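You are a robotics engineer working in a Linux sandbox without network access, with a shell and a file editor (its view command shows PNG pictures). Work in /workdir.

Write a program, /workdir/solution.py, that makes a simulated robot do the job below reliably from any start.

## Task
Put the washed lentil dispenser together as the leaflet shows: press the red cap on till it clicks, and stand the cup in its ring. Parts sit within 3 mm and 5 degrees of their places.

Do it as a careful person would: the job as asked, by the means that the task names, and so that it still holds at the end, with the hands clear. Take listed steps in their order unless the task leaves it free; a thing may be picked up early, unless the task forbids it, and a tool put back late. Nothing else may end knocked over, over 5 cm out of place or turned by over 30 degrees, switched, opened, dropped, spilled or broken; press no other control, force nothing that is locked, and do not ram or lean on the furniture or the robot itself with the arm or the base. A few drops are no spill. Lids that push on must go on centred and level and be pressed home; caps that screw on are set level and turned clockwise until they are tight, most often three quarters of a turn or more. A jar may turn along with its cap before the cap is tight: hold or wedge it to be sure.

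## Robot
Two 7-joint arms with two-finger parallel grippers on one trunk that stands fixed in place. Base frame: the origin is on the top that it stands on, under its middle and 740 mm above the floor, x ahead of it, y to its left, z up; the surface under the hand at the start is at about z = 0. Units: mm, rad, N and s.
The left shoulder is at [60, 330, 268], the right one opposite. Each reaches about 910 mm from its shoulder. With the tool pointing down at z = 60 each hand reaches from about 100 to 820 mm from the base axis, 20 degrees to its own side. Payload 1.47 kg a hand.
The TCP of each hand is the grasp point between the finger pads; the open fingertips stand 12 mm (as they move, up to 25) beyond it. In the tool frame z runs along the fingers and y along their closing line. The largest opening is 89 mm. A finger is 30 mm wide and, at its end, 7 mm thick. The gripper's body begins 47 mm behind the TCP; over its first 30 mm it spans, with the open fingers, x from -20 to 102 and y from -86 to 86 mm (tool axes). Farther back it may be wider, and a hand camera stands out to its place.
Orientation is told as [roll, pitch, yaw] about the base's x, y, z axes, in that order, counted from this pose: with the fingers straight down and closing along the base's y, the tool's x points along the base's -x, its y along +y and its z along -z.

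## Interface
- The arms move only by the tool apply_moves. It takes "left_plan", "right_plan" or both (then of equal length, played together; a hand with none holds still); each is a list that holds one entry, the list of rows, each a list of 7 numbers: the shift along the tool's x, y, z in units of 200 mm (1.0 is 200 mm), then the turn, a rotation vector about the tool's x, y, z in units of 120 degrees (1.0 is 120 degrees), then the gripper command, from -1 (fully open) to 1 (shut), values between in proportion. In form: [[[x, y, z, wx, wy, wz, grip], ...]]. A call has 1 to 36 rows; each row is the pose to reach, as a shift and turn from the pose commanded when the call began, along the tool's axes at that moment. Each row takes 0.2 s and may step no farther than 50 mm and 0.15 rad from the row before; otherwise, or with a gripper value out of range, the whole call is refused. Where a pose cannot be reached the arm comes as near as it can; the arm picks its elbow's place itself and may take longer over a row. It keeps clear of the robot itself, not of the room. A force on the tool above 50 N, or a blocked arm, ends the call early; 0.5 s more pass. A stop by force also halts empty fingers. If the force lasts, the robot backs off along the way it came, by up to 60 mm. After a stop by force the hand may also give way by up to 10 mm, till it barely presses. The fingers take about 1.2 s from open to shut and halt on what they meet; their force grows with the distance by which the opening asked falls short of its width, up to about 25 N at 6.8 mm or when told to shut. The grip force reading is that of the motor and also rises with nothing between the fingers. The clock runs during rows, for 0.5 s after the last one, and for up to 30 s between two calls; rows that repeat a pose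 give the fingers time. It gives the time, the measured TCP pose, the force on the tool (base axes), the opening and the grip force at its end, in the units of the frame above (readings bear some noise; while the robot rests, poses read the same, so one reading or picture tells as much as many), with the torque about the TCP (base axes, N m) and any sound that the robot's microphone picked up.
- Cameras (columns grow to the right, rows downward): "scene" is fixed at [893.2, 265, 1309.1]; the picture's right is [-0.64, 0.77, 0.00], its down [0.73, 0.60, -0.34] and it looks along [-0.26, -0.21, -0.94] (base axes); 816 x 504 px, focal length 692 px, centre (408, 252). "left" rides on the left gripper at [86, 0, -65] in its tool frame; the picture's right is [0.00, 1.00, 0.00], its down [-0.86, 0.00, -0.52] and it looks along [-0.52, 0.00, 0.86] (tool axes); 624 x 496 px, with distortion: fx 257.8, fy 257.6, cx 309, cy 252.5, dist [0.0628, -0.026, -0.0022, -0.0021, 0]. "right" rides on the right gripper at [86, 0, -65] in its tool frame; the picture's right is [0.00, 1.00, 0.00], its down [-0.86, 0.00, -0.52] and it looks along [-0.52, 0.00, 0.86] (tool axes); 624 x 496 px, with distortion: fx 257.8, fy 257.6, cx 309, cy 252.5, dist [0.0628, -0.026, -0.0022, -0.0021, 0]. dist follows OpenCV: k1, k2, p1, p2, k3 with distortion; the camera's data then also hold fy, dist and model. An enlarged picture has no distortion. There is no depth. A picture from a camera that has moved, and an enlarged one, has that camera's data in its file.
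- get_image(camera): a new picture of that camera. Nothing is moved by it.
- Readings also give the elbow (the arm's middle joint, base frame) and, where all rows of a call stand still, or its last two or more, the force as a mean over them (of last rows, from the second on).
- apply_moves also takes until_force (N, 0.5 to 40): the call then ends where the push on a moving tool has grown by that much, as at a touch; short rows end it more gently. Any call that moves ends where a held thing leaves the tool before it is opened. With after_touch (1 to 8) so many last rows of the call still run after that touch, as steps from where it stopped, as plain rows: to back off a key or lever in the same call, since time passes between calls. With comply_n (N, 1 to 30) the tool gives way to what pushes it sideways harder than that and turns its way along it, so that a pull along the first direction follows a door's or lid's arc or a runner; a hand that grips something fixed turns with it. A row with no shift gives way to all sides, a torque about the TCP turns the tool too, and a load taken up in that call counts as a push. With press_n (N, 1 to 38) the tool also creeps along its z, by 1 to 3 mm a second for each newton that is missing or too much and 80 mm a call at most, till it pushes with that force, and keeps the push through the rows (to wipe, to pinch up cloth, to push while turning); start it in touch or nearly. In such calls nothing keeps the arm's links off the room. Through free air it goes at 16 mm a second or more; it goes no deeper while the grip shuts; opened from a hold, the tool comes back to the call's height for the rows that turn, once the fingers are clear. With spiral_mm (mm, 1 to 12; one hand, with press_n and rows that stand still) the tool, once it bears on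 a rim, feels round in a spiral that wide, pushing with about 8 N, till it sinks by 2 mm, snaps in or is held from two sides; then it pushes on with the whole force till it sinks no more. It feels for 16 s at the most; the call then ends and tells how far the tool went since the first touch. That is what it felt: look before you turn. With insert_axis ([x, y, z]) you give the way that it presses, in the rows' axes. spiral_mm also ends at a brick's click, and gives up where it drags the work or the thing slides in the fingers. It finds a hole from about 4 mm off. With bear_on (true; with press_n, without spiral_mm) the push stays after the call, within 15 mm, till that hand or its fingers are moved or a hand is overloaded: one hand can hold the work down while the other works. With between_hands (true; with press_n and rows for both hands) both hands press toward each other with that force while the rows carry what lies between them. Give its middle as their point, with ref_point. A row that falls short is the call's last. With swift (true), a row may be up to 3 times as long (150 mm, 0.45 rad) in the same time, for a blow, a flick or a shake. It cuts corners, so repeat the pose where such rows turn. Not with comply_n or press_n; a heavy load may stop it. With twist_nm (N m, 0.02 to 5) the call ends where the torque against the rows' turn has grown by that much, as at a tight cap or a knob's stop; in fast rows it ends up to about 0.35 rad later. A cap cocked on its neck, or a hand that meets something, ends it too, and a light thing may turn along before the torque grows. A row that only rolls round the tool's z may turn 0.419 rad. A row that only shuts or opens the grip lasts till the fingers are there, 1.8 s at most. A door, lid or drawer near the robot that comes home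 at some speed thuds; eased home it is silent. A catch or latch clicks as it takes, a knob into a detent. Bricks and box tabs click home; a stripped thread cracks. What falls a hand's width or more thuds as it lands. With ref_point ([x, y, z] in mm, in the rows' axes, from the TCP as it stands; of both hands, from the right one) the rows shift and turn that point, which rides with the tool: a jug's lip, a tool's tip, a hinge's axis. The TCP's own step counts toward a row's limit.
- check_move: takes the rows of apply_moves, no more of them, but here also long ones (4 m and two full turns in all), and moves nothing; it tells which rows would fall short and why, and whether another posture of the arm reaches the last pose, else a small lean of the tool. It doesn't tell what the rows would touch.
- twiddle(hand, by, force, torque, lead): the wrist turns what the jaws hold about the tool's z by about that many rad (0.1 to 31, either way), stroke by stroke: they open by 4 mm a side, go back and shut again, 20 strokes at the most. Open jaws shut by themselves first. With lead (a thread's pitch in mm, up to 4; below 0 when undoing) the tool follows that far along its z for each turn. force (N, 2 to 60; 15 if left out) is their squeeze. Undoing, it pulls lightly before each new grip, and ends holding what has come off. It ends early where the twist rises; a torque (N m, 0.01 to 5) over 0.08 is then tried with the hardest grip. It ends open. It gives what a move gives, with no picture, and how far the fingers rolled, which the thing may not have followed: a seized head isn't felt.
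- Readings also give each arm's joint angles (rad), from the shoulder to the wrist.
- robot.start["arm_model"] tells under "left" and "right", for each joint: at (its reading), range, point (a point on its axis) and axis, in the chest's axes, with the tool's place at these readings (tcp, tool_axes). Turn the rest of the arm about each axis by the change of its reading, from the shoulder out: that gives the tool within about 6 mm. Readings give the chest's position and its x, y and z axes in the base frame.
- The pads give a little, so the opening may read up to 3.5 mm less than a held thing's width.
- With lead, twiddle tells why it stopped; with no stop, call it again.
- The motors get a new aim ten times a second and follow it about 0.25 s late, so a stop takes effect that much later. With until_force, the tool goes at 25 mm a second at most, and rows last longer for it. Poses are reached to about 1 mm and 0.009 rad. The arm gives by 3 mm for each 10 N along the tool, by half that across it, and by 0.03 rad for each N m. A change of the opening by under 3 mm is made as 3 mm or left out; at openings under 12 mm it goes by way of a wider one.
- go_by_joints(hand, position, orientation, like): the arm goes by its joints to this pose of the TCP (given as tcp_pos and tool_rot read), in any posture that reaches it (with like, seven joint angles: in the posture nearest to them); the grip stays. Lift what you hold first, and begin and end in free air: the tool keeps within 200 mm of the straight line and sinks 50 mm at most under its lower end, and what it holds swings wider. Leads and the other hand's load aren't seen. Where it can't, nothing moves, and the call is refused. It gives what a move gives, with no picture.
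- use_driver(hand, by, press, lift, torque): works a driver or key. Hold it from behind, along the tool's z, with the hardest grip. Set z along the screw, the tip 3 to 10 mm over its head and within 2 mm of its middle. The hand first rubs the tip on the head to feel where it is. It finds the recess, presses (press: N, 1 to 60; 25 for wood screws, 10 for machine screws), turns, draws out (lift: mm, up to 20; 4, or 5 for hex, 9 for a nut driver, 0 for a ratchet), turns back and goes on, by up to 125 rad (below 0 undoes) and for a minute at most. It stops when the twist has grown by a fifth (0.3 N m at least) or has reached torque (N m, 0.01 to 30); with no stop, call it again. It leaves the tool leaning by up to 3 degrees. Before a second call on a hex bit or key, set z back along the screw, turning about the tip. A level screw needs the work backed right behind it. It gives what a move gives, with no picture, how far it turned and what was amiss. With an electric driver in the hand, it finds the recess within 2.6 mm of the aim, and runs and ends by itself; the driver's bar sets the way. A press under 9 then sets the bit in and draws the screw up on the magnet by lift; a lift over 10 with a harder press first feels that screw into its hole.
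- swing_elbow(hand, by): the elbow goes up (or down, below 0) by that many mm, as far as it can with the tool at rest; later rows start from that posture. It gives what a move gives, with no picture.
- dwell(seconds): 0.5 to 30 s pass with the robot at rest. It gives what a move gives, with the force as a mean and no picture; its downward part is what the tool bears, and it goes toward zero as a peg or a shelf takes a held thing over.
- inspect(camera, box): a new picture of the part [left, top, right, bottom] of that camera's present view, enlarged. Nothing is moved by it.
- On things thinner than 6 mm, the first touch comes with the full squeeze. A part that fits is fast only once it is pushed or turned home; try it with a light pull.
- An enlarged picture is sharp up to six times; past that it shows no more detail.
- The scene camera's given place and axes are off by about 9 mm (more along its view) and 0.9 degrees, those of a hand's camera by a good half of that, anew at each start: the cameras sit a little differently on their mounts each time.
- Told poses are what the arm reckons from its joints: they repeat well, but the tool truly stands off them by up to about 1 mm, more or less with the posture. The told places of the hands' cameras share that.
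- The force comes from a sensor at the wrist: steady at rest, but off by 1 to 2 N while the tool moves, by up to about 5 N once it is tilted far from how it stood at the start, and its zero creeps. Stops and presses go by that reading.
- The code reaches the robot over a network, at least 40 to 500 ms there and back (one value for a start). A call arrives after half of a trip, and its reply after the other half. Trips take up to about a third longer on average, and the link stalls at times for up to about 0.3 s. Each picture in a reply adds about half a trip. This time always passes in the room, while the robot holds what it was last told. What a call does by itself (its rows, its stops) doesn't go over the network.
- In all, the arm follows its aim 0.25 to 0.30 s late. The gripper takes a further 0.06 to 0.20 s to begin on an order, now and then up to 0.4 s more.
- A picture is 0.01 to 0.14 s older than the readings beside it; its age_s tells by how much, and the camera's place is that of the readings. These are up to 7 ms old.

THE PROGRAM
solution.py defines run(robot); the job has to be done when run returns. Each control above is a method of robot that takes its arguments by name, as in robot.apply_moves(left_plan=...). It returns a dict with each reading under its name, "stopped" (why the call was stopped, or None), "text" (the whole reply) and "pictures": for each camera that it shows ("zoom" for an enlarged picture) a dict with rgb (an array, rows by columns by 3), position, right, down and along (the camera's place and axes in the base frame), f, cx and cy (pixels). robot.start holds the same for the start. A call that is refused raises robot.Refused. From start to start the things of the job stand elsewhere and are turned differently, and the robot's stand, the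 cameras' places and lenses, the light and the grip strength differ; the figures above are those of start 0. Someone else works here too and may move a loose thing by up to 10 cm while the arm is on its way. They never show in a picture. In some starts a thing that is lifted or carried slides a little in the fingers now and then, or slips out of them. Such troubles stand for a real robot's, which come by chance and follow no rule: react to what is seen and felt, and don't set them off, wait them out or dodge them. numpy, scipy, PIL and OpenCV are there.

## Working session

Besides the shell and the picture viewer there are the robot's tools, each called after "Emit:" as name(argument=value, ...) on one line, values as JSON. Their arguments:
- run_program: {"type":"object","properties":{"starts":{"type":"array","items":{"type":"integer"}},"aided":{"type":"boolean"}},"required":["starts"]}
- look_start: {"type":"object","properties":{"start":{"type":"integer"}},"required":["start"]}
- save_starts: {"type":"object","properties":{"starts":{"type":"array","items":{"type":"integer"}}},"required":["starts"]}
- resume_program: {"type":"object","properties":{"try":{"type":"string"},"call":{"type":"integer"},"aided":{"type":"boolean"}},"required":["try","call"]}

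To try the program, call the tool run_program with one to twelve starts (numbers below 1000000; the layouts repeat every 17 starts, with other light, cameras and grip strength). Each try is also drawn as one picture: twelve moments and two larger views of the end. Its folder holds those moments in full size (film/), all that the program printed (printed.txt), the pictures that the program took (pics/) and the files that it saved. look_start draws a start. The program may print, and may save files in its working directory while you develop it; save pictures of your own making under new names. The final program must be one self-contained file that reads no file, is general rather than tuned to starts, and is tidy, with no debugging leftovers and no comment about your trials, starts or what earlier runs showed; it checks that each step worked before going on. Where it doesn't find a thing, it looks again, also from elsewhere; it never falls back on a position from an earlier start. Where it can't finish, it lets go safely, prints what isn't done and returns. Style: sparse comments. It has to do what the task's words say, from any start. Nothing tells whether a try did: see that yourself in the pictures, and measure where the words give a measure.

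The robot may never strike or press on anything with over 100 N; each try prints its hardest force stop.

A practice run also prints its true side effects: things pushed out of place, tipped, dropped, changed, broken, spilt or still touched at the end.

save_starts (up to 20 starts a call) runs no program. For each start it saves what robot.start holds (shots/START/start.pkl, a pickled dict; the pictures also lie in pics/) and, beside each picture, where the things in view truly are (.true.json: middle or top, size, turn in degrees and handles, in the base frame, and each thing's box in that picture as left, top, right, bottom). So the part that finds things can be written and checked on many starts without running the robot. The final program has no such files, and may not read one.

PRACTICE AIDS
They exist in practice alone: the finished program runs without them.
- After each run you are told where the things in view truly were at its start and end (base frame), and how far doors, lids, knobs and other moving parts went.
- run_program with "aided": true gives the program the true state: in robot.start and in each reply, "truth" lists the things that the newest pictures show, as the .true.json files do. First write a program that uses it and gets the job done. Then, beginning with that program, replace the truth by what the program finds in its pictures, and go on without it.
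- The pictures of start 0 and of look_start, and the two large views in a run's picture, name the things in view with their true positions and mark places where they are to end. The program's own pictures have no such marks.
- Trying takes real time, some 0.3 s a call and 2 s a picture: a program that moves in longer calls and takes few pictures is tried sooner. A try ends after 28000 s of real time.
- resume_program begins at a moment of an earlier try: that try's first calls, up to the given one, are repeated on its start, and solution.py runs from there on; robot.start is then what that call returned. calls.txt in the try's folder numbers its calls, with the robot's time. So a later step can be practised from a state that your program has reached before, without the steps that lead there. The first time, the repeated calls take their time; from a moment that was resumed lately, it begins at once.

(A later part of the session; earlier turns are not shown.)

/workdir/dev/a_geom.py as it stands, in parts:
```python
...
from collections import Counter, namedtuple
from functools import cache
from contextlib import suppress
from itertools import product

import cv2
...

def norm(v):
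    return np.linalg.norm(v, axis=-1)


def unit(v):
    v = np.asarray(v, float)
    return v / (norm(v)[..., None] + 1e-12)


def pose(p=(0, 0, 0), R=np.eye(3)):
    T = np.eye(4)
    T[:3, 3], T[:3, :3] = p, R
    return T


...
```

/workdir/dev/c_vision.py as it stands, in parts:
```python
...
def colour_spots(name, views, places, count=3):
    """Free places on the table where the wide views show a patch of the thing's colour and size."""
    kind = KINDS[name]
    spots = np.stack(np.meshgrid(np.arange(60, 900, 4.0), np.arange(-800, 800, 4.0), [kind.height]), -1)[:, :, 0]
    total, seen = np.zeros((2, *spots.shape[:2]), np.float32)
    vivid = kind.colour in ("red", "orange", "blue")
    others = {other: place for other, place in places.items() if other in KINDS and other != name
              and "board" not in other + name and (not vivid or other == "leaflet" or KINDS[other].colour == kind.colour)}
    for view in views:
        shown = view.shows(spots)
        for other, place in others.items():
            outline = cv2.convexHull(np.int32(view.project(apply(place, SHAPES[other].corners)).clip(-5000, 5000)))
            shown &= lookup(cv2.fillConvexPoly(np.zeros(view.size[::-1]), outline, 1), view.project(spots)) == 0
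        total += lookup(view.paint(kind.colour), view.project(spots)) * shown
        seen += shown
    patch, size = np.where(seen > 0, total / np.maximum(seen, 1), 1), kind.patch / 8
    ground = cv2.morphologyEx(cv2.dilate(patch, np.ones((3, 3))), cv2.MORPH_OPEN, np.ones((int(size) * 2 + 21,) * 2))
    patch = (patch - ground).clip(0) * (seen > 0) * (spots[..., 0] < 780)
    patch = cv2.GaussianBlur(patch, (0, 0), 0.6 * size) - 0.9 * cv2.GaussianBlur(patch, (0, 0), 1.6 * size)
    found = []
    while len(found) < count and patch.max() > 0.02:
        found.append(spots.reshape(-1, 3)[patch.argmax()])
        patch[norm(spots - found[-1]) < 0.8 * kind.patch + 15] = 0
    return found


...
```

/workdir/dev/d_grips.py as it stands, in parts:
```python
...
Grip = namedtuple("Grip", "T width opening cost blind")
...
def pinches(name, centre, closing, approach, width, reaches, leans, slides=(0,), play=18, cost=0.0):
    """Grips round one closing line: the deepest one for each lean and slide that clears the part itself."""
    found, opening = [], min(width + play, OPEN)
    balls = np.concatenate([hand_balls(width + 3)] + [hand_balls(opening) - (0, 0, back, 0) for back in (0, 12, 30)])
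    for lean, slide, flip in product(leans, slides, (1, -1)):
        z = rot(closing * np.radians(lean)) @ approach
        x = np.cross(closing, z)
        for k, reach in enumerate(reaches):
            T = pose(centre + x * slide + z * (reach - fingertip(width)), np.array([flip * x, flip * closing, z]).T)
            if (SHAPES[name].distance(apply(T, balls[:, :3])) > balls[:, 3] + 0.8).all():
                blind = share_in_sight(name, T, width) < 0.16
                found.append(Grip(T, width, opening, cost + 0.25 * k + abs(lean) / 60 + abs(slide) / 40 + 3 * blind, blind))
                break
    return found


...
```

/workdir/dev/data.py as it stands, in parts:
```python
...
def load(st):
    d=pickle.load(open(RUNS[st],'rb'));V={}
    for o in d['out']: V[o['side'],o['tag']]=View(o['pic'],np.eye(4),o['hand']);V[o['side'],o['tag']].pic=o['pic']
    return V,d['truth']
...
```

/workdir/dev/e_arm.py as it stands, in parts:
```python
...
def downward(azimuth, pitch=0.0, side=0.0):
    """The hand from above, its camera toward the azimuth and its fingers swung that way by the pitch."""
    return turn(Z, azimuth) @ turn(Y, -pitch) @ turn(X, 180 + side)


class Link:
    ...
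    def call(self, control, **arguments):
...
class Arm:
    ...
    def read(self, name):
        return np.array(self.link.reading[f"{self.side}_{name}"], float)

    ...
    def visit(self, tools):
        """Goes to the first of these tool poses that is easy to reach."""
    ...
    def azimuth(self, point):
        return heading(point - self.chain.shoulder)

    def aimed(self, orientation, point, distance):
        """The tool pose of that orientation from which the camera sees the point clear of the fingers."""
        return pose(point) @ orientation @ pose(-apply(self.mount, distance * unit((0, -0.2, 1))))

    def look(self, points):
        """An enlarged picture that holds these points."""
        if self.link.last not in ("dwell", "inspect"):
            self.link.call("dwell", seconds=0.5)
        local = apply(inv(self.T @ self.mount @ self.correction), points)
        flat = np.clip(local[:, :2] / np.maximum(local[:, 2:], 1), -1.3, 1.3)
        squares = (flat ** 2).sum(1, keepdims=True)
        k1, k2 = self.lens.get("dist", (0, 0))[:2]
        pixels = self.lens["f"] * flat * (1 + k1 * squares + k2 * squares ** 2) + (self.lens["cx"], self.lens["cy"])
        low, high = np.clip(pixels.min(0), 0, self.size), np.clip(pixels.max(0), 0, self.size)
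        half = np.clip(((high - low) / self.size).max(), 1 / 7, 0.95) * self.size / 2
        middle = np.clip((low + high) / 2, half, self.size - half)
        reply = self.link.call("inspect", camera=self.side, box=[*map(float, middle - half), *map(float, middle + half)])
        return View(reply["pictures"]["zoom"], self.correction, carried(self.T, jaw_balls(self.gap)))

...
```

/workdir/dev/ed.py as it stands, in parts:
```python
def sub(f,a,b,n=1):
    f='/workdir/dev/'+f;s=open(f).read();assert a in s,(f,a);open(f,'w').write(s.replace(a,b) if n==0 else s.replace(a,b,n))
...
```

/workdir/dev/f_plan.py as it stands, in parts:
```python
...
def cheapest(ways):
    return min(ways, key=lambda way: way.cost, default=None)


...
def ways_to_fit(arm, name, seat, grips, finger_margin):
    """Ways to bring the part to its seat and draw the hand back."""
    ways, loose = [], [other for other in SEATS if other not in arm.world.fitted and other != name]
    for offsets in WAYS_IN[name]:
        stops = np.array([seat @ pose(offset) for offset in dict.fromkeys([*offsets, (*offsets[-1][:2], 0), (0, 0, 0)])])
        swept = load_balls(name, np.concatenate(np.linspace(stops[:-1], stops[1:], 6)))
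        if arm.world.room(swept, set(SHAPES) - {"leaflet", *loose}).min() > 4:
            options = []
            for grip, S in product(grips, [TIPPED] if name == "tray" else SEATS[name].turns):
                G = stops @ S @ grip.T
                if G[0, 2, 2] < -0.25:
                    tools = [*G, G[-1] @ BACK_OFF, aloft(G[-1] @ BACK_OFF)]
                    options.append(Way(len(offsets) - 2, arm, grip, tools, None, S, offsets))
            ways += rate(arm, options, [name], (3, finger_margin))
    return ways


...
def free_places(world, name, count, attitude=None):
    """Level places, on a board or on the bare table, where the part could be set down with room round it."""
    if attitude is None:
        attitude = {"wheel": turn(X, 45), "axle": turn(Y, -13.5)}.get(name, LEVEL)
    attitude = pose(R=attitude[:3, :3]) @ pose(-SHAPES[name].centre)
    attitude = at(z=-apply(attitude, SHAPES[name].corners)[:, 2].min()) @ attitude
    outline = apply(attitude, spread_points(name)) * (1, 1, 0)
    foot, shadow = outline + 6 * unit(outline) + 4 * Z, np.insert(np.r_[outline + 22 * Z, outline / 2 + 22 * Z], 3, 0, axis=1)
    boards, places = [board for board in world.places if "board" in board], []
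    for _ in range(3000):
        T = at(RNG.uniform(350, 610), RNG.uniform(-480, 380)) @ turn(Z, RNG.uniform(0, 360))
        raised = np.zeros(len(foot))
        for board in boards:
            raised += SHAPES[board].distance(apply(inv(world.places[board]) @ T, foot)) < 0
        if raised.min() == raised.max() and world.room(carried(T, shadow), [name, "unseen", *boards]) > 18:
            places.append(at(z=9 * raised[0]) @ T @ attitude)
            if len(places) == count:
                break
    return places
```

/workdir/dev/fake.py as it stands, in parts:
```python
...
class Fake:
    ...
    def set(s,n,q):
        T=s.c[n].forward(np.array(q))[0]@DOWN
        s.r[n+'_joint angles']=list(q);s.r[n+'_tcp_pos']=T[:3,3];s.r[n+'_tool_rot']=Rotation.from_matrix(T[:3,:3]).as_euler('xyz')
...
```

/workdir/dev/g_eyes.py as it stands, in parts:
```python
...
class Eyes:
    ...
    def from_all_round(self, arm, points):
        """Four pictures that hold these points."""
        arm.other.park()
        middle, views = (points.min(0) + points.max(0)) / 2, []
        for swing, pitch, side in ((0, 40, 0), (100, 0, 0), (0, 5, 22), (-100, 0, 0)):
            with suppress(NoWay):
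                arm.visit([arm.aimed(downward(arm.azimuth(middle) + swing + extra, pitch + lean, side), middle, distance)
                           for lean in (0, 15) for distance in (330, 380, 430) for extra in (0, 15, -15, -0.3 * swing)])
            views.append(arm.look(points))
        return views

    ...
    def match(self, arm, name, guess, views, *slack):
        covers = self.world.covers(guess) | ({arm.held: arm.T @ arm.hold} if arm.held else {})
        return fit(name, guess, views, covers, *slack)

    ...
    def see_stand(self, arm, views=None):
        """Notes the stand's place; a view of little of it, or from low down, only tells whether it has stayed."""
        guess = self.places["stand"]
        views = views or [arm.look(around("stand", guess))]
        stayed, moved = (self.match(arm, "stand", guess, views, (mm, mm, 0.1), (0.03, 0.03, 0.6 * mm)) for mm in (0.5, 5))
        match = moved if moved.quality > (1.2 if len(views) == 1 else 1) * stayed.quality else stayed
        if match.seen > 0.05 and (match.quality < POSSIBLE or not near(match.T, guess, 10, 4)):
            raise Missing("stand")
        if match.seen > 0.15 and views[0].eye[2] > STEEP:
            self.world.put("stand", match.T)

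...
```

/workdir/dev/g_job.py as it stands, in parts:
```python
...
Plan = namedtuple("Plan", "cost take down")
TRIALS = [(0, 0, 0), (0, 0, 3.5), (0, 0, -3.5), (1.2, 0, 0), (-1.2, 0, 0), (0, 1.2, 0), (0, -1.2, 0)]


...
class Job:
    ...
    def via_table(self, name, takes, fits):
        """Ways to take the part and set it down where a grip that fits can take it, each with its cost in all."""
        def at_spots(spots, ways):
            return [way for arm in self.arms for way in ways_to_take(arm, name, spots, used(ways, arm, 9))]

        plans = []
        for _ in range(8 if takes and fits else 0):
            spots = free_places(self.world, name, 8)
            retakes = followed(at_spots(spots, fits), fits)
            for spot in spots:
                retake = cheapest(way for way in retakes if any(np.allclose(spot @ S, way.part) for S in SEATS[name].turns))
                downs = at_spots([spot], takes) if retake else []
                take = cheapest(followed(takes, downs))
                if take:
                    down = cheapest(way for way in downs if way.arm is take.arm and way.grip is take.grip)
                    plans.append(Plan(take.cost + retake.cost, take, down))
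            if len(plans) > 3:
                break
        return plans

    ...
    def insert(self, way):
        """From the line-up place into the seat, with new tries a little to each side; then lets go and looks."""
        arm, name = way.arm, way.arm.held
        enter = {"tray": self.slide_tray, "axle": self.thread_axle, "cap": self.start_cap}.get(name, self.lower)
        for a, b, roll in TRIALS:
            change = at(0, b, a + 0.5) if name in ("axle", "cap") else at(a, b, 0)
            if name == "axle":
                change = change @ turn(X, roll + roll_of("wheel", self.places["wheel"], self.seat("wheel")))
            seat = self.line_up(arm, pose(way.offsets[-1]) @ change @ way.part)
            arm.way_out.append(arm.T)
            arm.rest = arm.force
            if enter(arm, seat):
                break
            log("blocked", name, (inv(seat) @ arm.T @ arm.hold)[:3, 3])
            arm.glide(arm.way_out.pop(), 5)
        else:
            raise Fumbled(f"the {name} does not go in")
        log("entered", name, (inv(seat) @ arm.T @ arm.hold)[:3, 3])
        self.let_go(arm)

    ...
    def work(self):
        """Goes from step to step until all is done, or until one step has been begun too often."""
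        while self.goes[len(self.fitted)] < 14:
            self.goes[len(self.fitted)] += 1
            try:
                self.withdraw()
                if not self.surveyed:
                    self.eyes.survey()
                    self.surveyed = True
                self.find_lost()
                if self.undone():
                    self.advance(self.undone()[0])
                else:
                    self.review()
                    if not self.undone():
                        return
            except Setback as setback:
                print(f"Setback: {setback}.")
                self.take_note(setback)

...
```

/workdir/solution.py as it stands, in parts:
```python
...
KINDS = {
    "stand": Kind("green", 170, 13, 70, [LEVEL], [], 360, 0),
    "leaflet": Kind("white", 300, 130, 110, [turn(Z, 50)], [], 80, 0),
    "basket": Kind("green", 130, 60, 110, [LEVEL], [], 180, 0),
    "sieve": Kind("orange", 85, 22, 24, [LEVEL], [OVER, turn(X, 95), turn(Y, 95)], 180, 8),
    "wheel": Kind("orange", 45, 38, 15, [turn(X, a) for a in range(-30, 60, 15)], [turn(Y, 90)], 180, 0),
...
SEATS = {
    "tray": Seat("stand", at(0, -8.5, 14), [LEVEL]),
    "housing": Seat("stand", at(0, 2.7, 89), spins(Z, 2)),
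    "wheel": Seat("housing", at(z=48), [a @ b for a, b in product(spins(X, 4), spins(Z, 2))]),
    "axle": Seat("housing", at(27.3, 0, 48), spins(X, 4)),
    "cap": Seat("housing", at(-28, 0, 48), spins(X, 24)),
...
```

```bash
cd /workdir/dev; W=150 ./lg 048_start104 665 860 | head -150
```

```text
679 see stand  q 0.51 seen 0.90 v4 d 0.1,0.5,0|0,0,-0.1 err 1.3,0.9,-0.5 y 47.9/48 t 0.1/0
679 see stand  q 0.51 seen 0.90 v4 d 0.1,0.5,0|0,0,-0.1 err 1.3,0.9,-0.5 y 47.9/48 t 0.1/0
679 see lid  q 0.53 seen 2.15 v4 d 0,0.1,-0.4|0.2,-0.2,-0.1 err 0.6,0.6,0.1 y -132.0/-42 t 0.3/0
679 confirm lid -0.8,-0.5,0.7|0.3,0,-0.4 axis -2.4,1.7
682 see lid  q 0.63 seen 0.50 v1 d 0.1,-0.1,0.1|0.1,0.1,0 err 0.7,0.5,0.2 y -132.0/-42 t 0.2/0
685 see lid  q 0.62 seen 0.50 v1 d 0,-0.2,0.1|-0.1,0,0 err 0.7,0.3,0.3 y -132.0/-42 t 0.2/0
685 see lid  q 0.62 seen 1.01 v2 d 0,-0.1,0.1|-0.1,0,0 err 0.7,0.4,0.3 y -132.0/-42 t 0.2/0
688 see lid  q 0.60 seen 0.48 v1 d 0,0,-0.1|0,-0.1,0 err 0.7,0.4,0.2 y -132.0/-42 t 0.2/0
688 see lid  q 0.61 seen 1.49 v3 d 0,0,-0.1|0,0,0 err 0.7,0.4,0.2 y -132.0/-42 t 0.2/0
692   move left 12 {'until_force': 6} -> 448.1,-64.7,286.7 F 0.1,0.4,-0.4 gap 42.5 
694 see lid  q 0.60 seen 0.47 v1 d -0.1,-0.2,0.2|-0.1,0.1,0 err 0.6,0.3,0.4 y -132.0/-42 t 0.1/0
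694 see lid  q 0.60 seen 1.96 v4 d 0,0,0.1|-0.1,0,0 err 0.7,0.4,0.3 y -132.0/-42 t 0.2/0
695   move left 1 {} -> 448.3,-64.7,287.1 F -0.2,0.1,0.2 gap 23.6 
700   move left 2 {'until_force': 4} -> 451.1,-63.7,287.2 F -0.3,0.3,2.5 gap 23.6 
702   move left 1 {} -> 451.1,-63.6,287.2 F 0.2,0.3,-0.2 gap 42.5 
718 see stand  q 0.55 seen 0.93 v4 d 0,-0.2,0|0,0,-0.1 err 1.3,0.7,-0.5 y 47.8/48 t 0.1/0
718 see stand  q 0.55 seen 0.93 v4 d 0,-0.2,0|0,0,-0.1 err 1.3,0.7,-0.5 y 47.8/48 t 0.1/0
718 see lid  q 0.55 seen 2.15 v4 d 1.3,0.6,-0.1|0.2,0.1,0 err 0.7,0.2,0.1 y 48.7/-41 t 0.3/0
718 confirm lid 3.2,-2.5,0.7|0.3,0,0.3 axis 1.7,-0.2
718 confirm SETBACK the lid is not home
718 confirm SETBACK the lid is not home
718 PRINT Setback: the lid is not home.
721 see lid  q 0.62 seen 0.50 v1 d 0,-0.1,0.2|0.1,0.1,0 err 0.7,0,0.3 y -131.3/-41 t 0.3/0
724 see lid  q 0.62 seen 0.50 v1 d 0.2,-0.1,0.2|-0.1,0,0 err 0.9,-0.1,0.4 y -131.3/-41 t 0.2/0
724 see lid  q 0.61 seen 1.01 v2 d 0.1,-0.1,0.1|0,0,0 err 0.8,-0.1,0.3 y -131.3/-41 t 0.2/0
727 see lid  q 0.60 seen 0.48 v1 d 0,0,0|-0.1,-0.1,0 err 0.8,-0.1,0.3 y -131.4/-41 t 0.2/0
727 see lid  q 0.61 seen 1.49 v3 d 0,0,0|0,0,0 err 0.8,-0.1,0.3 y -131.3/-41 t 0.2/0
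731   move left 12 {'until_force': 6} -> 450.9,-63.3,286.7 F 0.3,0.4,-0.2 gap 42.5 
733 see lid  q 0.61 seen 0.47 v1 d -0.2,0.2,0.3|-0.1,0.1,0 err 0.6,0.2,0.6 y -131.4/-41 t 0.1/0
733 see lid  q 0.59 seen 1.96 v4 d 0,0,0.3|-0.2,0,0 err 0.8,-0.1,0.6 y -131.3/-41 t 0.2/0
734   move left 1 {} -> 450.9,-63.3,286.8 F 0.2,0.2,-0.1 gap 23.6 
737 see lid held q 0.60 seen 0.43 v1 d -0.1,0.2,0.3|0,0.3,-0.1 err 0.8,0.4,0 y -131.5/-41 t 0.1/0
738 slides 0.61 0.51 0.28 0.61 0.60 0.33 0.60 0.47 0.61 0.23 0.51 0.16 -> err 0.8,0.4,0 y -131.5/-41 t 0.1/0
738 see sieve  q 0.74 seen 0.16 v1 d 2.1,0,0|0,0,0.3 err -0.1,0.3,-1.2 y 48.6/49 t 0.6/0
741 see lid held q 0.63 seen 0.42 v1 d 0.3,0.2,0.3|-0.1,0.2,-0.1 err 1,0.4,0.3 y -131.4/-41 t 0.7/1
741 see sieve  q 0.78 seen 0.08 v1 d 2,-0.5,0|0,0,0.4 err -0.1,-0.1,-1.2 y 48.7/49 t 0.6/0
745   move left 6 {'until_force': 4} -> 448.3,-64.9,286.8 F 0.3,0.4,2.8 gap 23.6 
745 entered lid [-0.5 -0.5  1.6]
748   move left 1 {} -> 448.2,-64.9,286.7 F 0.2,0.2,-0.3 gap 42.5 
764 see stand  q 0.51 seen 0.93 v4 d 0,0.1,-0.1|0,0,0 err 1.4,0.9,-0.6 y 47.9/48 t 0.1/0
764 see stand  q 0.52 seen 0.93 v4 d 0,0.1,-0.1|0,0,0 err 1.4,0.9,-0.6 y 47.9/48 t 0.1/0
764 see lid  q 0.52 seen 2.15 v4 d -0.6,0.3,-1|0.4,0.1,0.2 err 1.1,0.6,-0.1 y -131.4/-41 t 0.3/0
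764 confirm lid 0.2,-1.7,0.6|0.3,0.1,0.3 axis -1.3,0.6
764 STATE ['tray', 'housing', 'wheel', 'axle', 'cap', 'hopper', 'sieve', 'lid'] ('lid',)
764 PLAN cup 4.1 left cost 1.2 grip [  0.  -60.   54.6] z [ 0.  0. -1.] lean 1 DOWN [ 341.8 -242.9    0. ]
765   move left 1 {} -> 430.7,-80.7,385.4 F -0.1,0.2,-0.2 gap 22.0 
768 see cup  q 0.68 seen 0.71 v1 d -3.9,0.3,1.2|-0.9,1.3,0.1 err 0.2,-0.3,-0.1 y 133.5/134 t 1.4/0
771 see cup  q 0.68 seen 0.72 v1 d -0.4,-0.8,0|-0.9,0.3,-0.1 err -0.1,-0.8,-0.5 y 133.4/134 t 2.3/0
771 see cup  q 0.65 seen 1.45 v2 d -0.4,-0.5,0|-0.6,0.3,-0.1 err 0,-0.6,-0.4 y 133.5/134 t 2.1/0
774 see cup  q 0.76 seen 0.60 v1 d 1.1,0.3,-0.1|0.5,-1.4,0 err 0.4,-0.6,0.1 y 133.4/134 t 1.3/0
774 see cup  q 0.65 seen 2.06 v3 d 0.4,-0.2,0|-0.1,-0.5,0 err 0.1,-0.7,-0.3 y 133.5/134 t 2.0/0
778   move left 12 {'until_force': 6} -> 675.5,233.7,62 F -0.1,0.2,-0.3 gap 22.0 
780 see cup  q 0.73 seen 0.59 v1 d 1.6,0.5,0|0.5,-1.7,-0.1 err 1,-0.5,0.3 y 133.4/134 t 1.7/0
780 see cup  q 0.64 seen 2.64 v4 d 0.5,0.5,0|0.6,-0.6,0 err 0.4,-0.5,0.1 y 133.5/134 t 1.3/0
781   move left 1 {} -> 675.4,233.9,62 F -0.1,0.5,0 gap 5.2 
783   move left 6 {} -> 675.5,234.3,119.1 F -0.2,0.4,-0.1 gap 0.0 stopped in row 2 (left hand): the held thing left the tool; the commanded pose is no
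783   STOP apply_moves stopped in row 2 (left hand): the held thing left the tool; the commanded pose is now the measured one
783 PRINT Setback: the left hand fell short: stopped in row 2 (left hand): the held thing left the tool; the commanded pose is now the measured one.
794 PLAN cup 4.0 left cost 0.7 grip [  0.  -60.   54.6] z [ 0.  0. -1.] lean 0 DOWN [475.6 123.9   9. ]
795   move left 1 {} -> 558.7,149.4,212.3 F 0.1,0.8,-0.4 gap 22.9 
799 see cup  q 0.69 seen 0.72 v1 d -0.6,-0.5,0.4|-0.8,0.6,-0.2 err 1,-0.1,-0.3 y 132.9/133 t 1.2/0
802 see cup  q 0.73 seen 0.64 v1 d 0.2,0.6,0|0.8,-0.1,0.7 err 0.9,0.4,-0.1 y 133.6/133 t 0.5/0
802 see cup  q 0.60 seen 1.45 v2 d -1.7,0.7,0.2|0.8,2.1,0.2 err 0.2,0.3,-0.5 y 133.2/133 t 2.6/0
805 see cup  q 0.74 seen 0.61 v1 d 0.2,0.5,0.1|0.7,0.1,0.6 err 0.2,0.7,-0.2 y 133.8/133 t 2.6/0
805 see cup  q 0.66 seen 2.13 v3 d 1.4,-0.4,-0.1|-0.5,-1.7,-0.2 err 0.9,0.1,-0.1 y 133.0/133 t 1.1/0
809   move left 12 {'until_force': 6} -> 679.5,235.1,62.4 F -0.1,0.3,-0.3 gap 22.9 
811 see cup  q 0.75 seen 0.59 v1 d 1,0.3,-0.2|0.2,-1.4,0 err 1.4,0.2,0.2 y 133.0/133 t 0.7/0
811 see cup  q 0.68 seen 2.65 v4 d 0.5,-0.2,0|-0.3,-0.6,0 err 1.2,0,-0.1 y 133.0/133 t 1.0/0
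812   move left 1 {} -> 679.6,235.2,62.8 F 0,0.3,0 gap 4.9 
816 see cup held q 0.73 seen 0.48 v1 d 0.9,0.5,-5.2|1.3,-0.9,0.6 err 0,0.2,-0.7 y 133.6/133 t 0.7/5
816 slides 0.79 0.38 0.37 0.80 0.50 0.44 0.43 0.33 0.21 0.39 0.41 0.25 -> err 0,0.2,-0.7 y 133.6/133 t 0.7/5
825 see cup held q 0.72 seen 0.48 v1 d -1,1.5,-0.8|2.6,2.4,-0.8 err 0.6,0.6,0.4 y -130.2/-130 t 4.8/5
827   move left 11 {'until_force': 4} -> 427,163.8,64.2 F -0.5,0.3,0.5 gap 4.9 stopped in row 11 (left hand): the force on the tool changed by as much
828   move left 1 {} -> 427,163.8,64.1 F -0.1,0.3,-0.4 gap 22.9 
831 PLAN cup 3.3 right cost 3.3 grip [  0.  -76.3  58.8] z [ 0.   0.4 -0.9] lean 25 DOWN None
833   move right 1 {} -> 349.6,-340.1,397.6 F 0.2,-0.5,0.1 gap 22.9 
838 see cup  q 0.74 seen 0.84 v1 d 0.9,-2,-2.1|0.3,-0.3,-0.1 err 1.6,-1.4,-1.8 y -130.0/-130 t 0.5/0
841 see cup  q 0.70 seen 0.84 v1 d -0.1,-0.1,0.3|0.1,0,0 err 1.5,-1.6,-1.5 y -130.0/-130 t 0.5/0
841 see cup  q 0.70 seen 1.69 v2 d -0.4,0.2,0.3|0.1,0.1,0 err 1.2,-1.2,-1.4 y -130.0/-130 t 0.5/0
844 see cup  q 0.63 seen 0.56 v1 d 0.2,-0.6,0.2|0.1,0.1,0 err 1.5,-1.9,-1.1 y -130.0/-130 t 0.4/0
844 see cup  q 0.65 seen 2.23 v3 d -1,0.7,0.6|0.1,0.3,0.1 err 0.4,-0.6,-0.7 y -129.9/-130 t 0.2/0
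848   move right 12 {'until_force': 6} -> 417,171.2,66.6 F 0,-0.5,0.5 gap 22.9 
850 see cup  q 0.64 seen 0.51 v1 d 0.7,0.5,0.5|0,-0.2,0.6 err 0.8,-0.3,-0.3 y -129.3/-130 t 0.4/0
850 see cup  q 0.64 seen 2.70 v4 d -0.4,0.3,0.2|0.1,0.1,0 err 0,-0.3,-0.4 y -129.9/-130 t 0.3/0
851   move right 1 {} -> 417,171.2,66.6 F 0,-0.2,0.7 gap 5.2 
853 PRINT Setback: the right hand fell short: None.
```

```bash
cd /workdir/runs; for n in tray housing wheel axle cap hopper sieve lid cup; do echo -n "$n: "; for d in 037_* 039_* 040_* 044_* 048_*; do echo -n "$(grep -c "blocked $n" $d/log.txt)"; done; echo; done; cat 037_*/log.txt 039_*/log.txt 040_*/log.txt 044_*/log.txt 048_*/log.txt | grep "PRINT Setback" | cut -d' ' -f4- | cut -c1-60 | sort | uniq -c | sort -rn
```

```text
tray: 051601301000000000000000000000000000000000000
housing: 001000000000000000000010000000000000000000000
wheel: 100000000000000100002000000204000000010211070
axle: 000008000000000000000000000000000000000000000
cap: 000000000000000001000000020000000411000010100
hopper: 000000000000000000000000000000000000000000000
sieve: 000000000000000000000000000000000000000000000
lid: 000000000000000000000100000000000100000000000
cup: 000000000000000000000000000000000000000000000
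     17 the right arm was stopped: stopped (right hand): the arm was
     12 no free way for the left arm.
      9 the cup is nowhere to be seen.
      7 the cap is not home.
      6 the cup is not where it should be.
      5 the tray is not home.
      5 the cap lies so that no grip takes it to its seat.
      5 the cap is not where it should be.
      4 the right hand fell short: stopped in row 5 (right hand): th
      4 the left hand fell short: stopped in row 5 (left hand): the 
      4 the left arm was stopped: stopped (left hand): the held thin
      3 the tray is not where it should be.
      3 the tray has slid in the fingers.
      3 the right hand fell short: stopped in row 6 (right hand): th
      3 the right hand fell short: None.
      3 the right arm was stopped: stopped (right hand): the held th
      3 the left hand fell short: stopped in row 6 (left hand): the 
      3 the hopper is not where it should be.
      2 the lid is not where it should be.
      2 the housing is not where it should be.
      2 the cup lies so that no grip takes it to its seat.
      2 the axle is not home.
      1 the wheel is not where it should be.
      1 the wheel does not go in.
      1 the views of the stand disagree.
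      1 the tray does not go in.
      1 the stand is not where it should be.
      1 the sieve has slid in the fingers.
      1 the right hand fell short: stopped in row 1 (right hand): th
      1 the lid is not home.
      1 the left hand fell short: stopped in row 2 (left hand): the 
      1 the left arm was stopped: stopped (left hand): the force on 
      1 the hopper has slid in the fingers.
      1 the cup has slid in the fingers.
      1 the cap has slid in the fingers.
      1 the axle does not go in.
      1 no free way for the right arm.
```

```bash
cd /workdir/dev; W=170 ./lg 048_start104 851 952 | grep -v "see stand" | head -50; W=170 ./lg 048_start87 85 112; W=170 ./lg 048_start91 655 672
```

```text
851   move right 1 {} -> 417,171.2,66.6 F 0,-0.2,0.7 gap 5.2 
853 PRINT Setback: the right hand fell short: None.
873 see cup held q 0.59 seen 0.24 v1 d 1.1,0.3,-2.2|-0.7,-1.5,0.1 err -0.1,1.8,-0.5 y 47.9/48 t 1.7/2
873 slides 0.59 0.64 0.20 0.57 0.38 0.24 0.59 0.40 0.22 0.34 0.72 0.18 -> err -0.1,1.8,-0.5 y 47.9/48 t 1.7/2
876   move right 10 {'until_force': 8} -> 481.7,-194.6,89.6 F -0.4,-0.4,-0.2 gap 4.9 
878 see cup held q 0.61 seen 0.22 v1 d 0,0.2,-0.2|-0.4,-0.5,-0.1 err -0.9,2.2,0.1 y 47.8/48 t 0.4/0
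879   move right 7 {'until_force': 8} -> 506.4,-115.4,88.8 F -0.2,-0.3,-0.1 gap 4.9 
881 see cup held q 0.51 seen 0.37 v1 d 2.1,-1.8,-1.8|1.1,0.8,0.3 err 1.5,0.2,-0.4 y 48.2/48 t 2.1/3
882   move right 2 {'until_force': 7} -> 502.9,-112.9,93 F 0,-0.4,0.4 gap 4.9 
885 see cup held q 0.48 seen 0.28 v1 d 2.2,-2.1,-1.9|0.9,0.9,0.1 err 1.8,0.3,0.1 y 47.5/47 t 0.2/5
889   move right 7 {'until_force': 4} -> 503.1,-112.2,80.8 F -0.4,0.4,1.2 gap 4.9 stopped in row 7 (right hand): the force on the tool changed by as much as was asked; th
890   move right 2 {'until_force': 4} -> 503,-112.5,79.5 F -0.1,-0.4,4.3 gap 4.9 
890 entered cup [ 0.4 -0.2  0.7]
893   move right 1 {} -> 502.2,-111.9,79.9 F 0,-0.2,0.2 gap 22.9 
903 see cup  q 0.59 seen 1.08 v2 d -1.2,-0.1,-0.5|-0.1,0.2,0.4 err 0.6,1.2,0.5 y 48.1/48 t 0.2/0
903 confirm cup -0.2,2,0.4|0,0.1,0.4 axis -0.2,2.3
907 see cup  q 0.61 seen 0.77 v1 d 0.4,-1,-0.4|-0.4,-0.6,-0.2 err 0.7,0.3,0.4 y 47.9/48 t 0.6/0
910 see cup  q 0.64 seen 0.83 v1 d -0.2,0.6,-0.2|0.3,0.3,0 err 0.6,0.8,0 y 47.8/48 t 0.2/0
910 see cup  q 0.59 seen 1.60 v2 d -0.8,0.9,-0.4|0.4,0.4,0 err 0.1,1.1,-0.2 y 47.8/48 t 0.1/0
913 see cup  q 0.55 seen 0.62 v1 d 0,0.4,0.1|0.4,0.1,0.1 err 0.1,1.4,-0.2 y 47.9/48 t 0.3/0
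913 see cup  q 0.58 seen 2.22 v3 d 0,0.1,0|0.2,0,0.1 err 0.1,1.2,-0.2 y 47.9/48 t 0.1/0
917   move right 12 {'until_force': 6} -> 504.9,-114,75.4 F -0.1,-0.2,0.8 gap 22.9 
919 see cup  q 0.46 seen 0.47 v1 d -0.1,1,0.1|-0.1,0.1,-0.4 err -0.1,2.1,-0.1 y 47.5/48 t 0.1/0
919 see cup  q 0.55 seen 2.69 v4 d 0.3,-0.3,0.2|0,-0.1,0.1 err 0.4,0.9,0 y 47.9/48 t 0.2/0
920   move right 1 {} -> 505.2,-114.1,75.6 F -0.1,-0.1,0.5 gap 4.9 
925   move right 2 {'until_force': 4} -> 507,-116.5,75.4 F -0.3,-0.1,0.7 gap 4.9 stopped in row 2 (right hand): the force on the tool changed by as much as was asked; the
926   move right 1 {} -> 506.9,-116.5,75.3 F -0.2,-0.2,0.4 gap 22.9 
936 see cup  q 0.57 seen 1.11 v2 d 0,0.2,0|-0.3,-0.1,0.4 err 0.3,0.4,0.8 y 48.6/48 t 0.4/0
936 confirm cup -0.6,-0.5,0.7|0.2,0.2,0.8 axis -0.6,-0.2
936 STATE ['tray', 'housing', 'wheel', 'axle', 'cap', 'hopper', 'sieve', 'lid', 'cup'] ('cup',)
936 STATE ['tray', 'housing', 'wheel', 'axle', 'cap', 'hopper', 'sieve', 'lid', 'cup'] ('cup',)
951 review stand q 0.49 seen 0.89 0.3,-0.2,0.1|0,-0.2,0.1 0.1,-0.3,0.1|-0.1,-0.1,0.1
951 review tray q 0.28 seen 0.88 1.6,1.3,1|3.5,1.2,-0.2 1.4,-8.6,15|3.3,-1.7,0
951 review housing q 0.54 seen 1.08 0.3,-0.1,1.1|0,0.3,0.6 -0.2,2.4,89.2|-0.1,0.2,0.9
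951 review wheel q 0.13 seen 0.24 -2.7,2.4,1.7|-0.4,-0.3,0.3 -0.4,6.4,137.6|-1,0.1,0.5
951 review axle q 0.32 seen 0.44 0.5,1,0.5|-0.1,0.1,1.1 26.9,2.4,136.3|-0.2,0,1.3
951 review cap q 0.33 seen 1.20 1,-0.4,-0.5|-1,0.9,0.9 -29.3,1.9,136.4|-0.4,1.6,0.7
951 review hopper q 0.36 seen 0.83 0.9,-0.3,-0.6|-0.6,0.6,-0.2 0.2,2.6,157.9|-0.5,0.3,0.9
951 review sieve q 0.36 seen 0.19 -0.6,2.6,0|-0.5,-0.5,0.1 -0.2,7.1,232.1|-1.4,-0.2,0.5
951 review lid q 0.42 seen 2.13 0.8,0.1,0|0.1,0,0.1 -0.9,3,247.7|-0.4,-0.2,0.8
951 review cup q 0.42 seen 0.55 -0.4,1.3,-2.1|3.1,-1.1,0.4 0.1,3.7,16.6|1.4,-2.9,1.2
952 PRINT The dispenser is put together.
952 TRUE tray -0.4,0.1,0.3 housing -0.6,-0.5,0 wheel -0.6,-0.5,0 axle -0.7,-0.1,-1 cap -1.1,-0.7,-1 hopper 0.1,0.1,0 sieve -0.6,-0.5,0.5 lid -1.3,0.2,0 cup 0.2,-0.6,0
952 END
88 STATE [] ()
88 PLAN tray 2.7 right cost 1.7 grip [  0.  -46.7  35.8] z [ 0.  -0.2 -1. ] lean 7 DOWN [ 563.1 -314.7    9. ]
89   move right 1 {} -> 559.5,36.8,192 F -0.3,-0.6,0.2 gap 49.9 
94 see tray  q 0.30 seen 0.62 v1 d -5.3,-0.5,-3.7|-2.3,5.7,-2.3 err 7.2,-11.9,-3.7 y 72.2/161 t 8.7/9
97 see tray  q 0.35 seen 0.62 v1 d -0.8,0.4,-0.3|-0.4,1.3,-0.4 err 6.7,-11.5,-4 y 71.9/161 t 10.0/9
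97 see tray  q 0.30 seen 1.26 v2 d -0.4,0.1,-0.1|-0.4,1.5,-0.5 err 7.1,-11.7,-3.8 y 71.8/161 t 10.1/9
100 see tray  q 0.40 seen 0.43 v1 d -0.3,-0.1,0.6|0,-0.6,-0.6 err 6.7,-11.8,-3.2 y 71.2/161 t 9.5/9
100 see tray  q 0.29 seen 1.63 v3 d 1,-0.1,1.4|-0.3,-1.4,1.6 err 7.9,-11.7,-2.3 y 73.3/161 t 8.7/9
101   move right 1 {'until_force': 7} -> 712.9,-534.6,70.4 F 0.1,-0.4,0.5 gap 49.9 
104   move right 12 {'until_force': 6} -> 712.6,-535.2,35.2 F -0.1,-0.4,0.2 gap 49.9 
106 see tray  q 0.43 seen 0.39 v1 d -0.8,-0.1,-0.3|0.1,0.6,-2.1 err 7.2,-11.9,-2.6 y 71.3/161 t 9.3/9
106 see tray  q 0.30 seen 2.00 v4 d -0.2,-0.3,-0.3|-0.3,-0.6,-1.9 err 7.6,-12,-2.5 y 71.4/161 t 8.1/9
107   move right 1 {} -> 712.6,-535,35.3 F 0,-0.4,0.1 gap 0.0 
108   move right 1 {} -> 712.6,-535,35.2 F -0.1,-0.4,0.2 gap 48.8 
108 PRINT Setback: the tray is not where it should be.
109   move right 6 {'until_force': 12} -> 712.5,-533.2,69.5 F -0.2,-0.4,0.2 gap 48.8 
655   move right 3 {'until_force': 12} -> 341.3,-97.5,156.4 F -0.6,0.4,0.3 gap 0.0 
656 PLAN hopper 0.8 right cost 0.8 grip [40.6  0.  92.5] z [ 0.  0. -1.] lean 0 DOWN None
659   move right 1 {} -> 340.9,-97.4,191.1 F -0.9,0.1,0.1 gap 20.7 
662 see hopper  q 0.54 seen 0.98 v1 d -0.2,0,-0.4|0.1,-0.3,-0.1 err 0.4,0.9,-1.1 y -89.3/91 t 0.4/0
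665 see hopper  q 0.54 seen 0.99 v1 d 0,0,-0.1|0,0.1,0 err 0.4,0.9,-1.2 y -89.3/91 t 0.3/0
665 see hopper  q 0.54 seen 1.97 v2 d 0,0,0|0,0,0 err 0.4,0.9,-1.1 y -89.3/91 t 0.3/0
668 see hopper  q 0.15 seen 0.96 v1 d -0.9,-1.4,-1.7|2.2,-0.6,1.1 err -30,4.8,-2.9 y -88.2/92 t 2.6/0
668 PRINT Setback: the hopper is not where it should be.
```

```bash
cd /workdir/dev; cat ed.py; mkdir -p keep048 && cp a_geom.py b_models.py c_view.py c_vision.py d_kin.py d_grips.py e_arm.py f_plan.py g_eyes.py g_job.py keep048/
cat > _e.py <<'EOF'
from ed import *
import re
for f in ('g_job','g_eyes'):
    p='/workdir/dev/%s.py'%f
    s=open(p).read()
    s=re.sub(r'(?m)^ *log\(.*\n','',s)
    open(p,'w').write(s)
EOF
python _e.py; grep -n "log(" [a-g]_*.py; awk 'length>120 {print FILENAME": "FNR": "length}' [a-g]_*.py; python -m pyflakes --version; python -m flake8 --version; python -m pylint --version; ls /workdir/runs/048_start79 | grep -v '^o[0-9]*.jpg' | grep -v state
```

```text
def sub(f,a,b,n=1):
    f='/workdir/dev/'+f;s=open(f).read();assert a in s,(f,a);open(f,'w').write(s.replace(a,b) if n==0 else s.replace(a,b,n))
def block(f,start,end,new):
    "replace from start up to (not including) end"
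    f='/workdir/dev/'+f;s=open(f).read();i=s.index(start);j=s.index(end,i+1) if end else len(s);open(f,'w').write(s[:i]+new+s[j:])
c_vision.py:49:        logs = np.log(cv2.GaussianBlur(self.rgb, (0, 0), 1.2) + 0.02)
c_vision.py: 191: 122
d_grips.py: 27: 124
e_arm.py: 223: 121
f_plan.py: 59: 121
f_plan.py: 111: 126
g_eyes.py: 47: 121
g_eyes.py: 213: 122
g_job.py: 58: 124
calls.txt
film
film.png
log.txt
matches.pkl
pics
printed.txt
sees.pkl
solution.py
python3.13: No module named pyflakes
python3.13: No module named flake8
python3.13: No module named pylint
```

```bash
cd /workdir; python - <<'EOF'
import glob,json
rows={}
for f in sorted(glob.glob('shots/*/pics/*scene*.true.json')):
    s=int(f.split('/')[1]); d=json.load(open(f))
    d=d if isinstance(d,list) else d.get('things',d)
    for t in d:
        if t['name']=='dispenser stand': rows.setdefault(s%17,(t.get('centre'),t.get('yaw')))
for k in sorted(rows): print(k,rows[k])
EOF
sed -n 1,25p dev/t_plan3.py
```

```text
0 ([485.0, -23.0, 52.0], 115.0)
1 ([453.0, 51.0, 52.0], -31.0)
2 ([451.0, -66.0, 52.0], 48.0)
3 ([515.0, -96.0, 52.0], -180.0)
4 ([548.0, -44.0, 52.0], 66.0)
5 ([482.0, 11.0, 52.0], 87.0)
6 ([392.0, -36.0, 52.0], -138.0)
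7 ([512.0, -74.0, 52.0], -143.0)
8 ([542.0, 36.0, 52.0], 42.0)
9 ([464.0, -79.0, 52.0], 97.0)
10 ([471.0, 48.0, 52.0], 19.0)
11 ([461.0, -77.0, 52.0], -144.0)
12 ([529.0, -8.0, 52.0], 57.0)
13 ([439.0, 47.0, 52.0], -160.0)
14 ([498.0, 34.0, 52.0], 60.0)
15 ([449.0, 52.0, 52.0], -8.0)
16 ([464.0, 12.0, 52.0], -158.0)
from t_plan import *
S.log=lambda *a:None
def job_of(st):
    f=Fake(st);j=Job(f);tr=truth_of(st)
    for n in NAMES:
        if NAMES[n] in tr: j.places[n]=true_pose(n,tr)
    for n in('wheel','axle','cap'): j.places[n+' rest']=j.places[n]
    return j,tr
if __name__=='__main__':
  only=sys.argv[1].split(',')
  for st in map(int,sys.argv[2:]):
    j,tr=job_of(st);out=[];t=time.time()
    for n in SEATS:
        if n in only or only==['all']:
            try:
                p=j.plan(n);fits=j.fits(n)
                out.append('%s %.1f%s%s fit %.1f %s'%(n,p.cost,p.take.arm.side[0],' VIA' if p.down else '',cheapest(fits).cost,sorted({w.offsets[0][:2] for w in fits}) if n in('tray','cup') else ''))
            except Setback as e: out.append(str(e).upper())
        j.places[n]=j.seat(n);j.fitted.append(n)
    print(st,'yaw',tr['dispenser stand']['yaw'],' | '.join(out),'%.0fs'%(time.time()-t),flush=True)
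```

```bash
cd /workdir/dev; cat > _e.py <<'EOF'
from ed import *
sub('c_vision.py','''    others = {other: place for other, place in places.items() if other in KINDS and other != name
              and "board" not in other + name and (not vivid or other == "leaflet" or KINDS[other].colour == kind.colour)}
''','''    others = {other: place for other, place in places.items()
              if other in KINDS and other != name and "board" not in other + name
              and (not vivid or other == "leaflet" or KINDS[other].colour == kind.colour)}
''')
sub('d_grips.py','''                found.append(Grip(T, width, opening, cost + 0.25 * k + abs(lean) / 60 + abs(slide) / 40 + 3 * blind, blind))
''','''                extra = 0.25 * k + abs(lean) / 60 + abs(slide) / 40 + 3 * blind
                found.append(Grip(T, width, opening, cost + extra, blind))
''')
sub('e_arm.py','''        reply = self.link.call("inspect", camera=self.side, box=[*map(float, middle - half), *map(float, middle + half)])
''','''        reply = self.link.call("inspect", camera=self.side, box=np.r_[middle - half, middle + half].tolist())
''')
sub('f_plan.py','''        stops = np.array([seat @ pose(offset) for offset in dict.fromkeys([*offsets, (*offsets[-1][:2], 0), (0, 0, 0)])])
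''','''        corners = dict.fromkeys([*offsets, (*offsets[-1][:2], 0), (0, 0, 0)])
        stops = np.array([seat @ pose(corner) for corner in corners])
''')
sub('f_plan.py','''    foot, shadow = outline + 6 * unit(outline) + 4 * Z, np.insert(np.r_[outline + 22 * Z, outline / 2 + 22 * Z], 3, 0, axis=1)
''','''    foot = outline + 6 * unit(outline) + 4 * Z
    shadow = np.insert(np.r_[outline, outline / 2] + 22 * Z, 3, 0, axis=1)
''')
sub('g_eyes.py','''            with suppress(NoWay):
                arm.visit([arm.aimed(downward(arm.azimuth(middle) + swing + extra, pitch + lean, side), middle, distance)
''','''            azimuth = arm.azimuth(middle) + swing
            with suppress(NoWay):
                arm.visit([arm.aimed(downward(azimuth + extra, pitch + lean, side), middle, distance)
''')
sub('g_eyes.py','''        stayed, moved = (self.match(arm, "stand", guess, views, (mm, mm, 0.1), (0.03, 0.03, 0.6 * mm)) for mm in (0.5, 5))
''','''        stayed, moved = (self.match(arm, "stand", guess, views, (mm, mm, 0.1), (0.03, 0.03, 0.6 * mm))
                         for mm in (0.5, 5))
''')
sub('g_job.py','''                retake = cheapest(way for way in retakes if any(np.allclose(spot @ S, way.part) for S in SEATS[name].turns))
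''','''                alike = [spot @ S for S in SEATS[name].turns]
                retake = cheapest(way for way in retakes if any(np.allclose(T, way.part) for T in alike))
''')
sub('g_job.py','''TRIALS = [(0, 0, 0), (0, 0, 3.5), (0, 0, -3.5), (1.2, 0, 0), (-1.2, 0, 0), (0, 1.2, 0), (0, -1.2, 0)]
''','''
# Where a part is lined up, one go after another: two shifts across its way in, and a roll.
SHIFTS = [(0, 0, 0), (0, 0, 3.5), (0, 0, -3.5), (1.2, 0, 0), (-1.2, 0, 0), (0, 1.2, 0), (0, -1.2, 0)]
WHEEL_SHIFTS = [(x, 0, 0) for x in (0, 0.7, -0.7, 0, 1.4, -1.4, 0.35, -0.35)]
''')
sub('g_job.py','''        for a, b, roll in TRIALS:
''','''        for a, b, roll in WHEEL_SHIFTS if name == "wheel" else SHIFTS:
''')
sub('g_job.py','''with new tries a little to each side''','''if need be a little to each side''')
sub('a_geom.py','''def norm(v):''','''FAULTS = (Setback, ValueError, cv2.error)


def norm(v):''')
sub('g_job.py','''            except Setback as setback:
                print(f"Setback: {setback}.")''','''            except FAULTS as setback:
                print(f"Setback: {setback}.")''',0)
sub('a_geom.py','''from functools import cache
from contextlib import suppress
''','''from contextlib import suppress
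from functools import cache
''')
EOF
python _e.py; python build.py; awk 'length>120 {print FILENAME": "FNR": "length}' [a-g]_*.py
cat > t_unused.py <<'EOF'
import ast,re,collections
s=open('/workdir/solution.py').read();t=ast.parse(s)
uses=collections.Counter()
for n in ast.walk(t):
    if isinstance(n,ast.Name) and isinstance(n.ctx,ast.Load): uses[n.id]+=1
    if isinstance(n,ast.Attribute) and isinstance(n.ctx,ast.Load): uses[n.attr]+=1
for n in ast.walk(t):
    if isinstance(n,(ast.FunctionDef,ast.ClassDef)) and not uses[n.name]: print('def',n.name)
    if isinstance(n,ast.alias) and not uses[(n.asname or n.name)]: print('import',n.name)
    if isinstance(n,ast.Attribute) and isinstance(n.ctx,ast.Store) and not uses[n.attr]: print('attr',n.attr)
    if isinstance(n,ast.Name) and isinstance(n.ctx,ast.Store) and not uses[n.id]: print('name',n.id,n.lineno)
import builtins
top={n.name for n in t.body if isinstance(n,(ast.FunctionDef,ast.ClassDef))}|{a.asname or a.name for n in t.body if isinstance(n,(ast.Import,ast.ImportFrom)) for a in n.names}|{x.id for n in t.body if isinstance(n,ast.Assign) for x in ast.walk(n) if isinstance(x,ast.Name) and isinstance(x.ctx,ast.Store)}
def fns(b):
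    for n in b:
        if isinstance(n,ast.FunctionDef): yield n
        if isinstance(n,ast.ClassDef): yield from fns(n.body)
for f in fns(t.body):
    st={x.id for x in ast.walk(f) if isinstance(x,ast.Name) and isinstance(x.ctx,ast.Store)}|{x.arg for x in ast.walk(f) if isinstance(x,ast.arg)}|{x.name for x in ast.walk(f) if isinstance(x,(ast.FunctionDef,ast.ExceptHandler))}
    ld={x.id for x in ast.walk(f) if isinstance(x,ast.Name) and isinstance(x.ctx,ast.Load)}
    un=st-ld-{'_','self',f.name,None}
    if un: print('unused in',f.name,un)
    ud=ld-st-top-set(dir(builtins))
    if ud: print('UNDEFINED in',f.name,ud)
EOF
python t_unused.py; wc -l ../solution.py; grep -n "#" ../solution.py; cat t_plan.py fake.py
```

```text
def on_level
name _ 780
name _ 1364
name _ 888
name _ 1226
name _ 1234
name _ 1245
name _ 1688
name _ 1794
name _ 1807
name _ 1835
name _ 1874
name _ 657
name _ 856
name _ 866
name _ 1456
name _ 1456
name _ 1455
name _ 1455
2095 ../solution.py
15:# ---------------------------------------------------------------- geometry
126:# ---------------------------------------------------------------- shapes
403:# How a thing is searched for: its colour, the width and height of that patch, how far the patch may lie from its
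404:# middle, its usual and its upset attitudes, the yaws that look different, and its tilt on a board's edge.
424:# Each part, in the leaflet's order: what it sits on, where, and the turns that leave it the same.
438:# The tray swivels in the grip, so it is led in with its far end tipped down on the base.
441:# Ways in: the part's offsets from its seat, ending where it is lined up and about to enter.
456:# ---------------------------------------------------------------- pictures
584:# ---------------------------------------------------------------- finding things
739:# ---------------------------------------------------------------- kinematics and free space
879:# ---------------------------------------------------------------- grips
981:# ---------------------------------------------------------------- arms
1252:# ---------------------------------------------------------------- choosing grips and ways
1376:# ---------------------------------------------------------------- looking
1634:# ---------------------------------------------------------------- the job
1639:# Where a part is lined up, one go after another: two shifts across its way in, and a roll.
from fake import *
import time
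NAMES={'stand':'dispenser stand','tray':'drip tray','housing':'wheel housing','wheel':'paddle wheel','axle':'knob axle','cap':'axle cap','hopper':'lentil hopper','sieve':'stone sieve','lid':'hopper lid','cup':'portion cup','leaflet':'dispenser leaflet','left board':'wheel board','right board':'hopper board','basket':'clothes basket'}
def true_pose(n,truth):
    t=truth[NAMES[n]];yaw=t['yaw']+{'wheel':90,'cap':-90}.get(n,0)
    c=np.array(t['centre']);
    if 'board' in n: c[2]=4.5
    return pose(c)@turn(Z,yaw)@pose(-SHAPES[n].centre)
def setup(st):
    f=Fake(st);link=Link(f);w=World();arms=[Arm(link,w,s) for s in('right','left')];arms[0].other,arms[1].other=arms[::-1]
    tr=truth_of(st)
    for n in NAMES:
        if NAMES[n] in tr: w.places[n]=true_pose(n,tr)
    for n in('wheel','axle','cap'): w.places[n+' rest']=w.places[n]
    return f,w,arms,tr
if __name__=='__main__':
  t=time.time();G=all_grips();print({n:len(g) for n,g in G.items()},time.time()-t)
  for st in map(int,sys.argv[1:]):
    f,w,arms,tr=setup(st);out=[];t=time.time()
    for n in SEATS:
        seat=w.places[SEATS[n].mate]@SEATS[n].T;best=[]
        for arm in arms:
            takes=ways_to_take(arm,n,[w.places[n]],G[n]) if n in w.places else []
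            gs=list({id(x.grip):x.grip for x in takes}.values())
            fits=ways_to_fit(arm,n,seat,gs)
            if n=='cap':
                b=ways_to_push(arm.other,w.places['axle']@at(22));fits=[x._replace(cost=with_backing(x,b)[0]) for x in fits]
            best+=[(a.cost+b.cost,arm.side[0],angle(-a.tools[0][:3,2],Z),angle(-b.tools[0][:3,2],Z)) for a in takes for b in fits if a.grip is b.grip]
        out.append('%s %.1f%s %d/%d'%(n[:3],*min(best)) if best and min(best)[0]<99 else n.upper()+' NONE')
        w.places[n]=seat;w.fitted.append(n)
    print(st,'yaw',tr['dispenser stand']['yaw'],' | '.join(out),'%.0fs'%(time.time()-t))
import pickle,json,numpy as np,sys
sys.path.insert(0,'/workdir')
import solution as S
from solution import *
np.set_printoptions(suppress=True,precision=2,linewidth=170)
def truth_of(st):
    th={}
    for c in('scene','left','right'):
        for t in json.load(open(f'/workdir/shots/{st}/pics/000_{c}.true.json'))['things']: th[t['name']]=t
    return th
class Fake:
    class Refused(Exception): pass
    def __init__(s,st):
        s.start=pickle.load(open(f'/workdir/shots/{st}/start.pkl','rb'));s.start['truth']=list(truth_of(st).values())
        s.r=dict(s.start);chest=pose(s.r['chest position'],np.array(s.r['chest axes']).T)
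        s.c={n:Chain(s.r['arm_model'][n],chest) for n in('left','right')};s.calls=0
    def set(s,n,q):
        T=s.c[n].forward(np.array(q))[0]@DOWN
        s.r[n+'_joint angles']=list(q);s.r[n+'_tcp_pos']=T[:3,3];s.r[n+'_tool_rot']=Rotation.from_matrix(T[:3,:3]).as_euler('xyz')
    def go_by_joints(s,hand,position,orientation,like): s.calls+=1;s.set(hand,like);return s.r
    def dwell(s,seconds): return s.r
    def inspect(s,camera,box): return {**s.r,'pictures':{'zoom':s.start['pictures'][camera]}}
if __name__=='__main__':
    import os;os.chdir('/tmp')
    for st in map(int,sys.argv[1:]): f=Fake(st);S.run(f);print('calls',f.calls)
```

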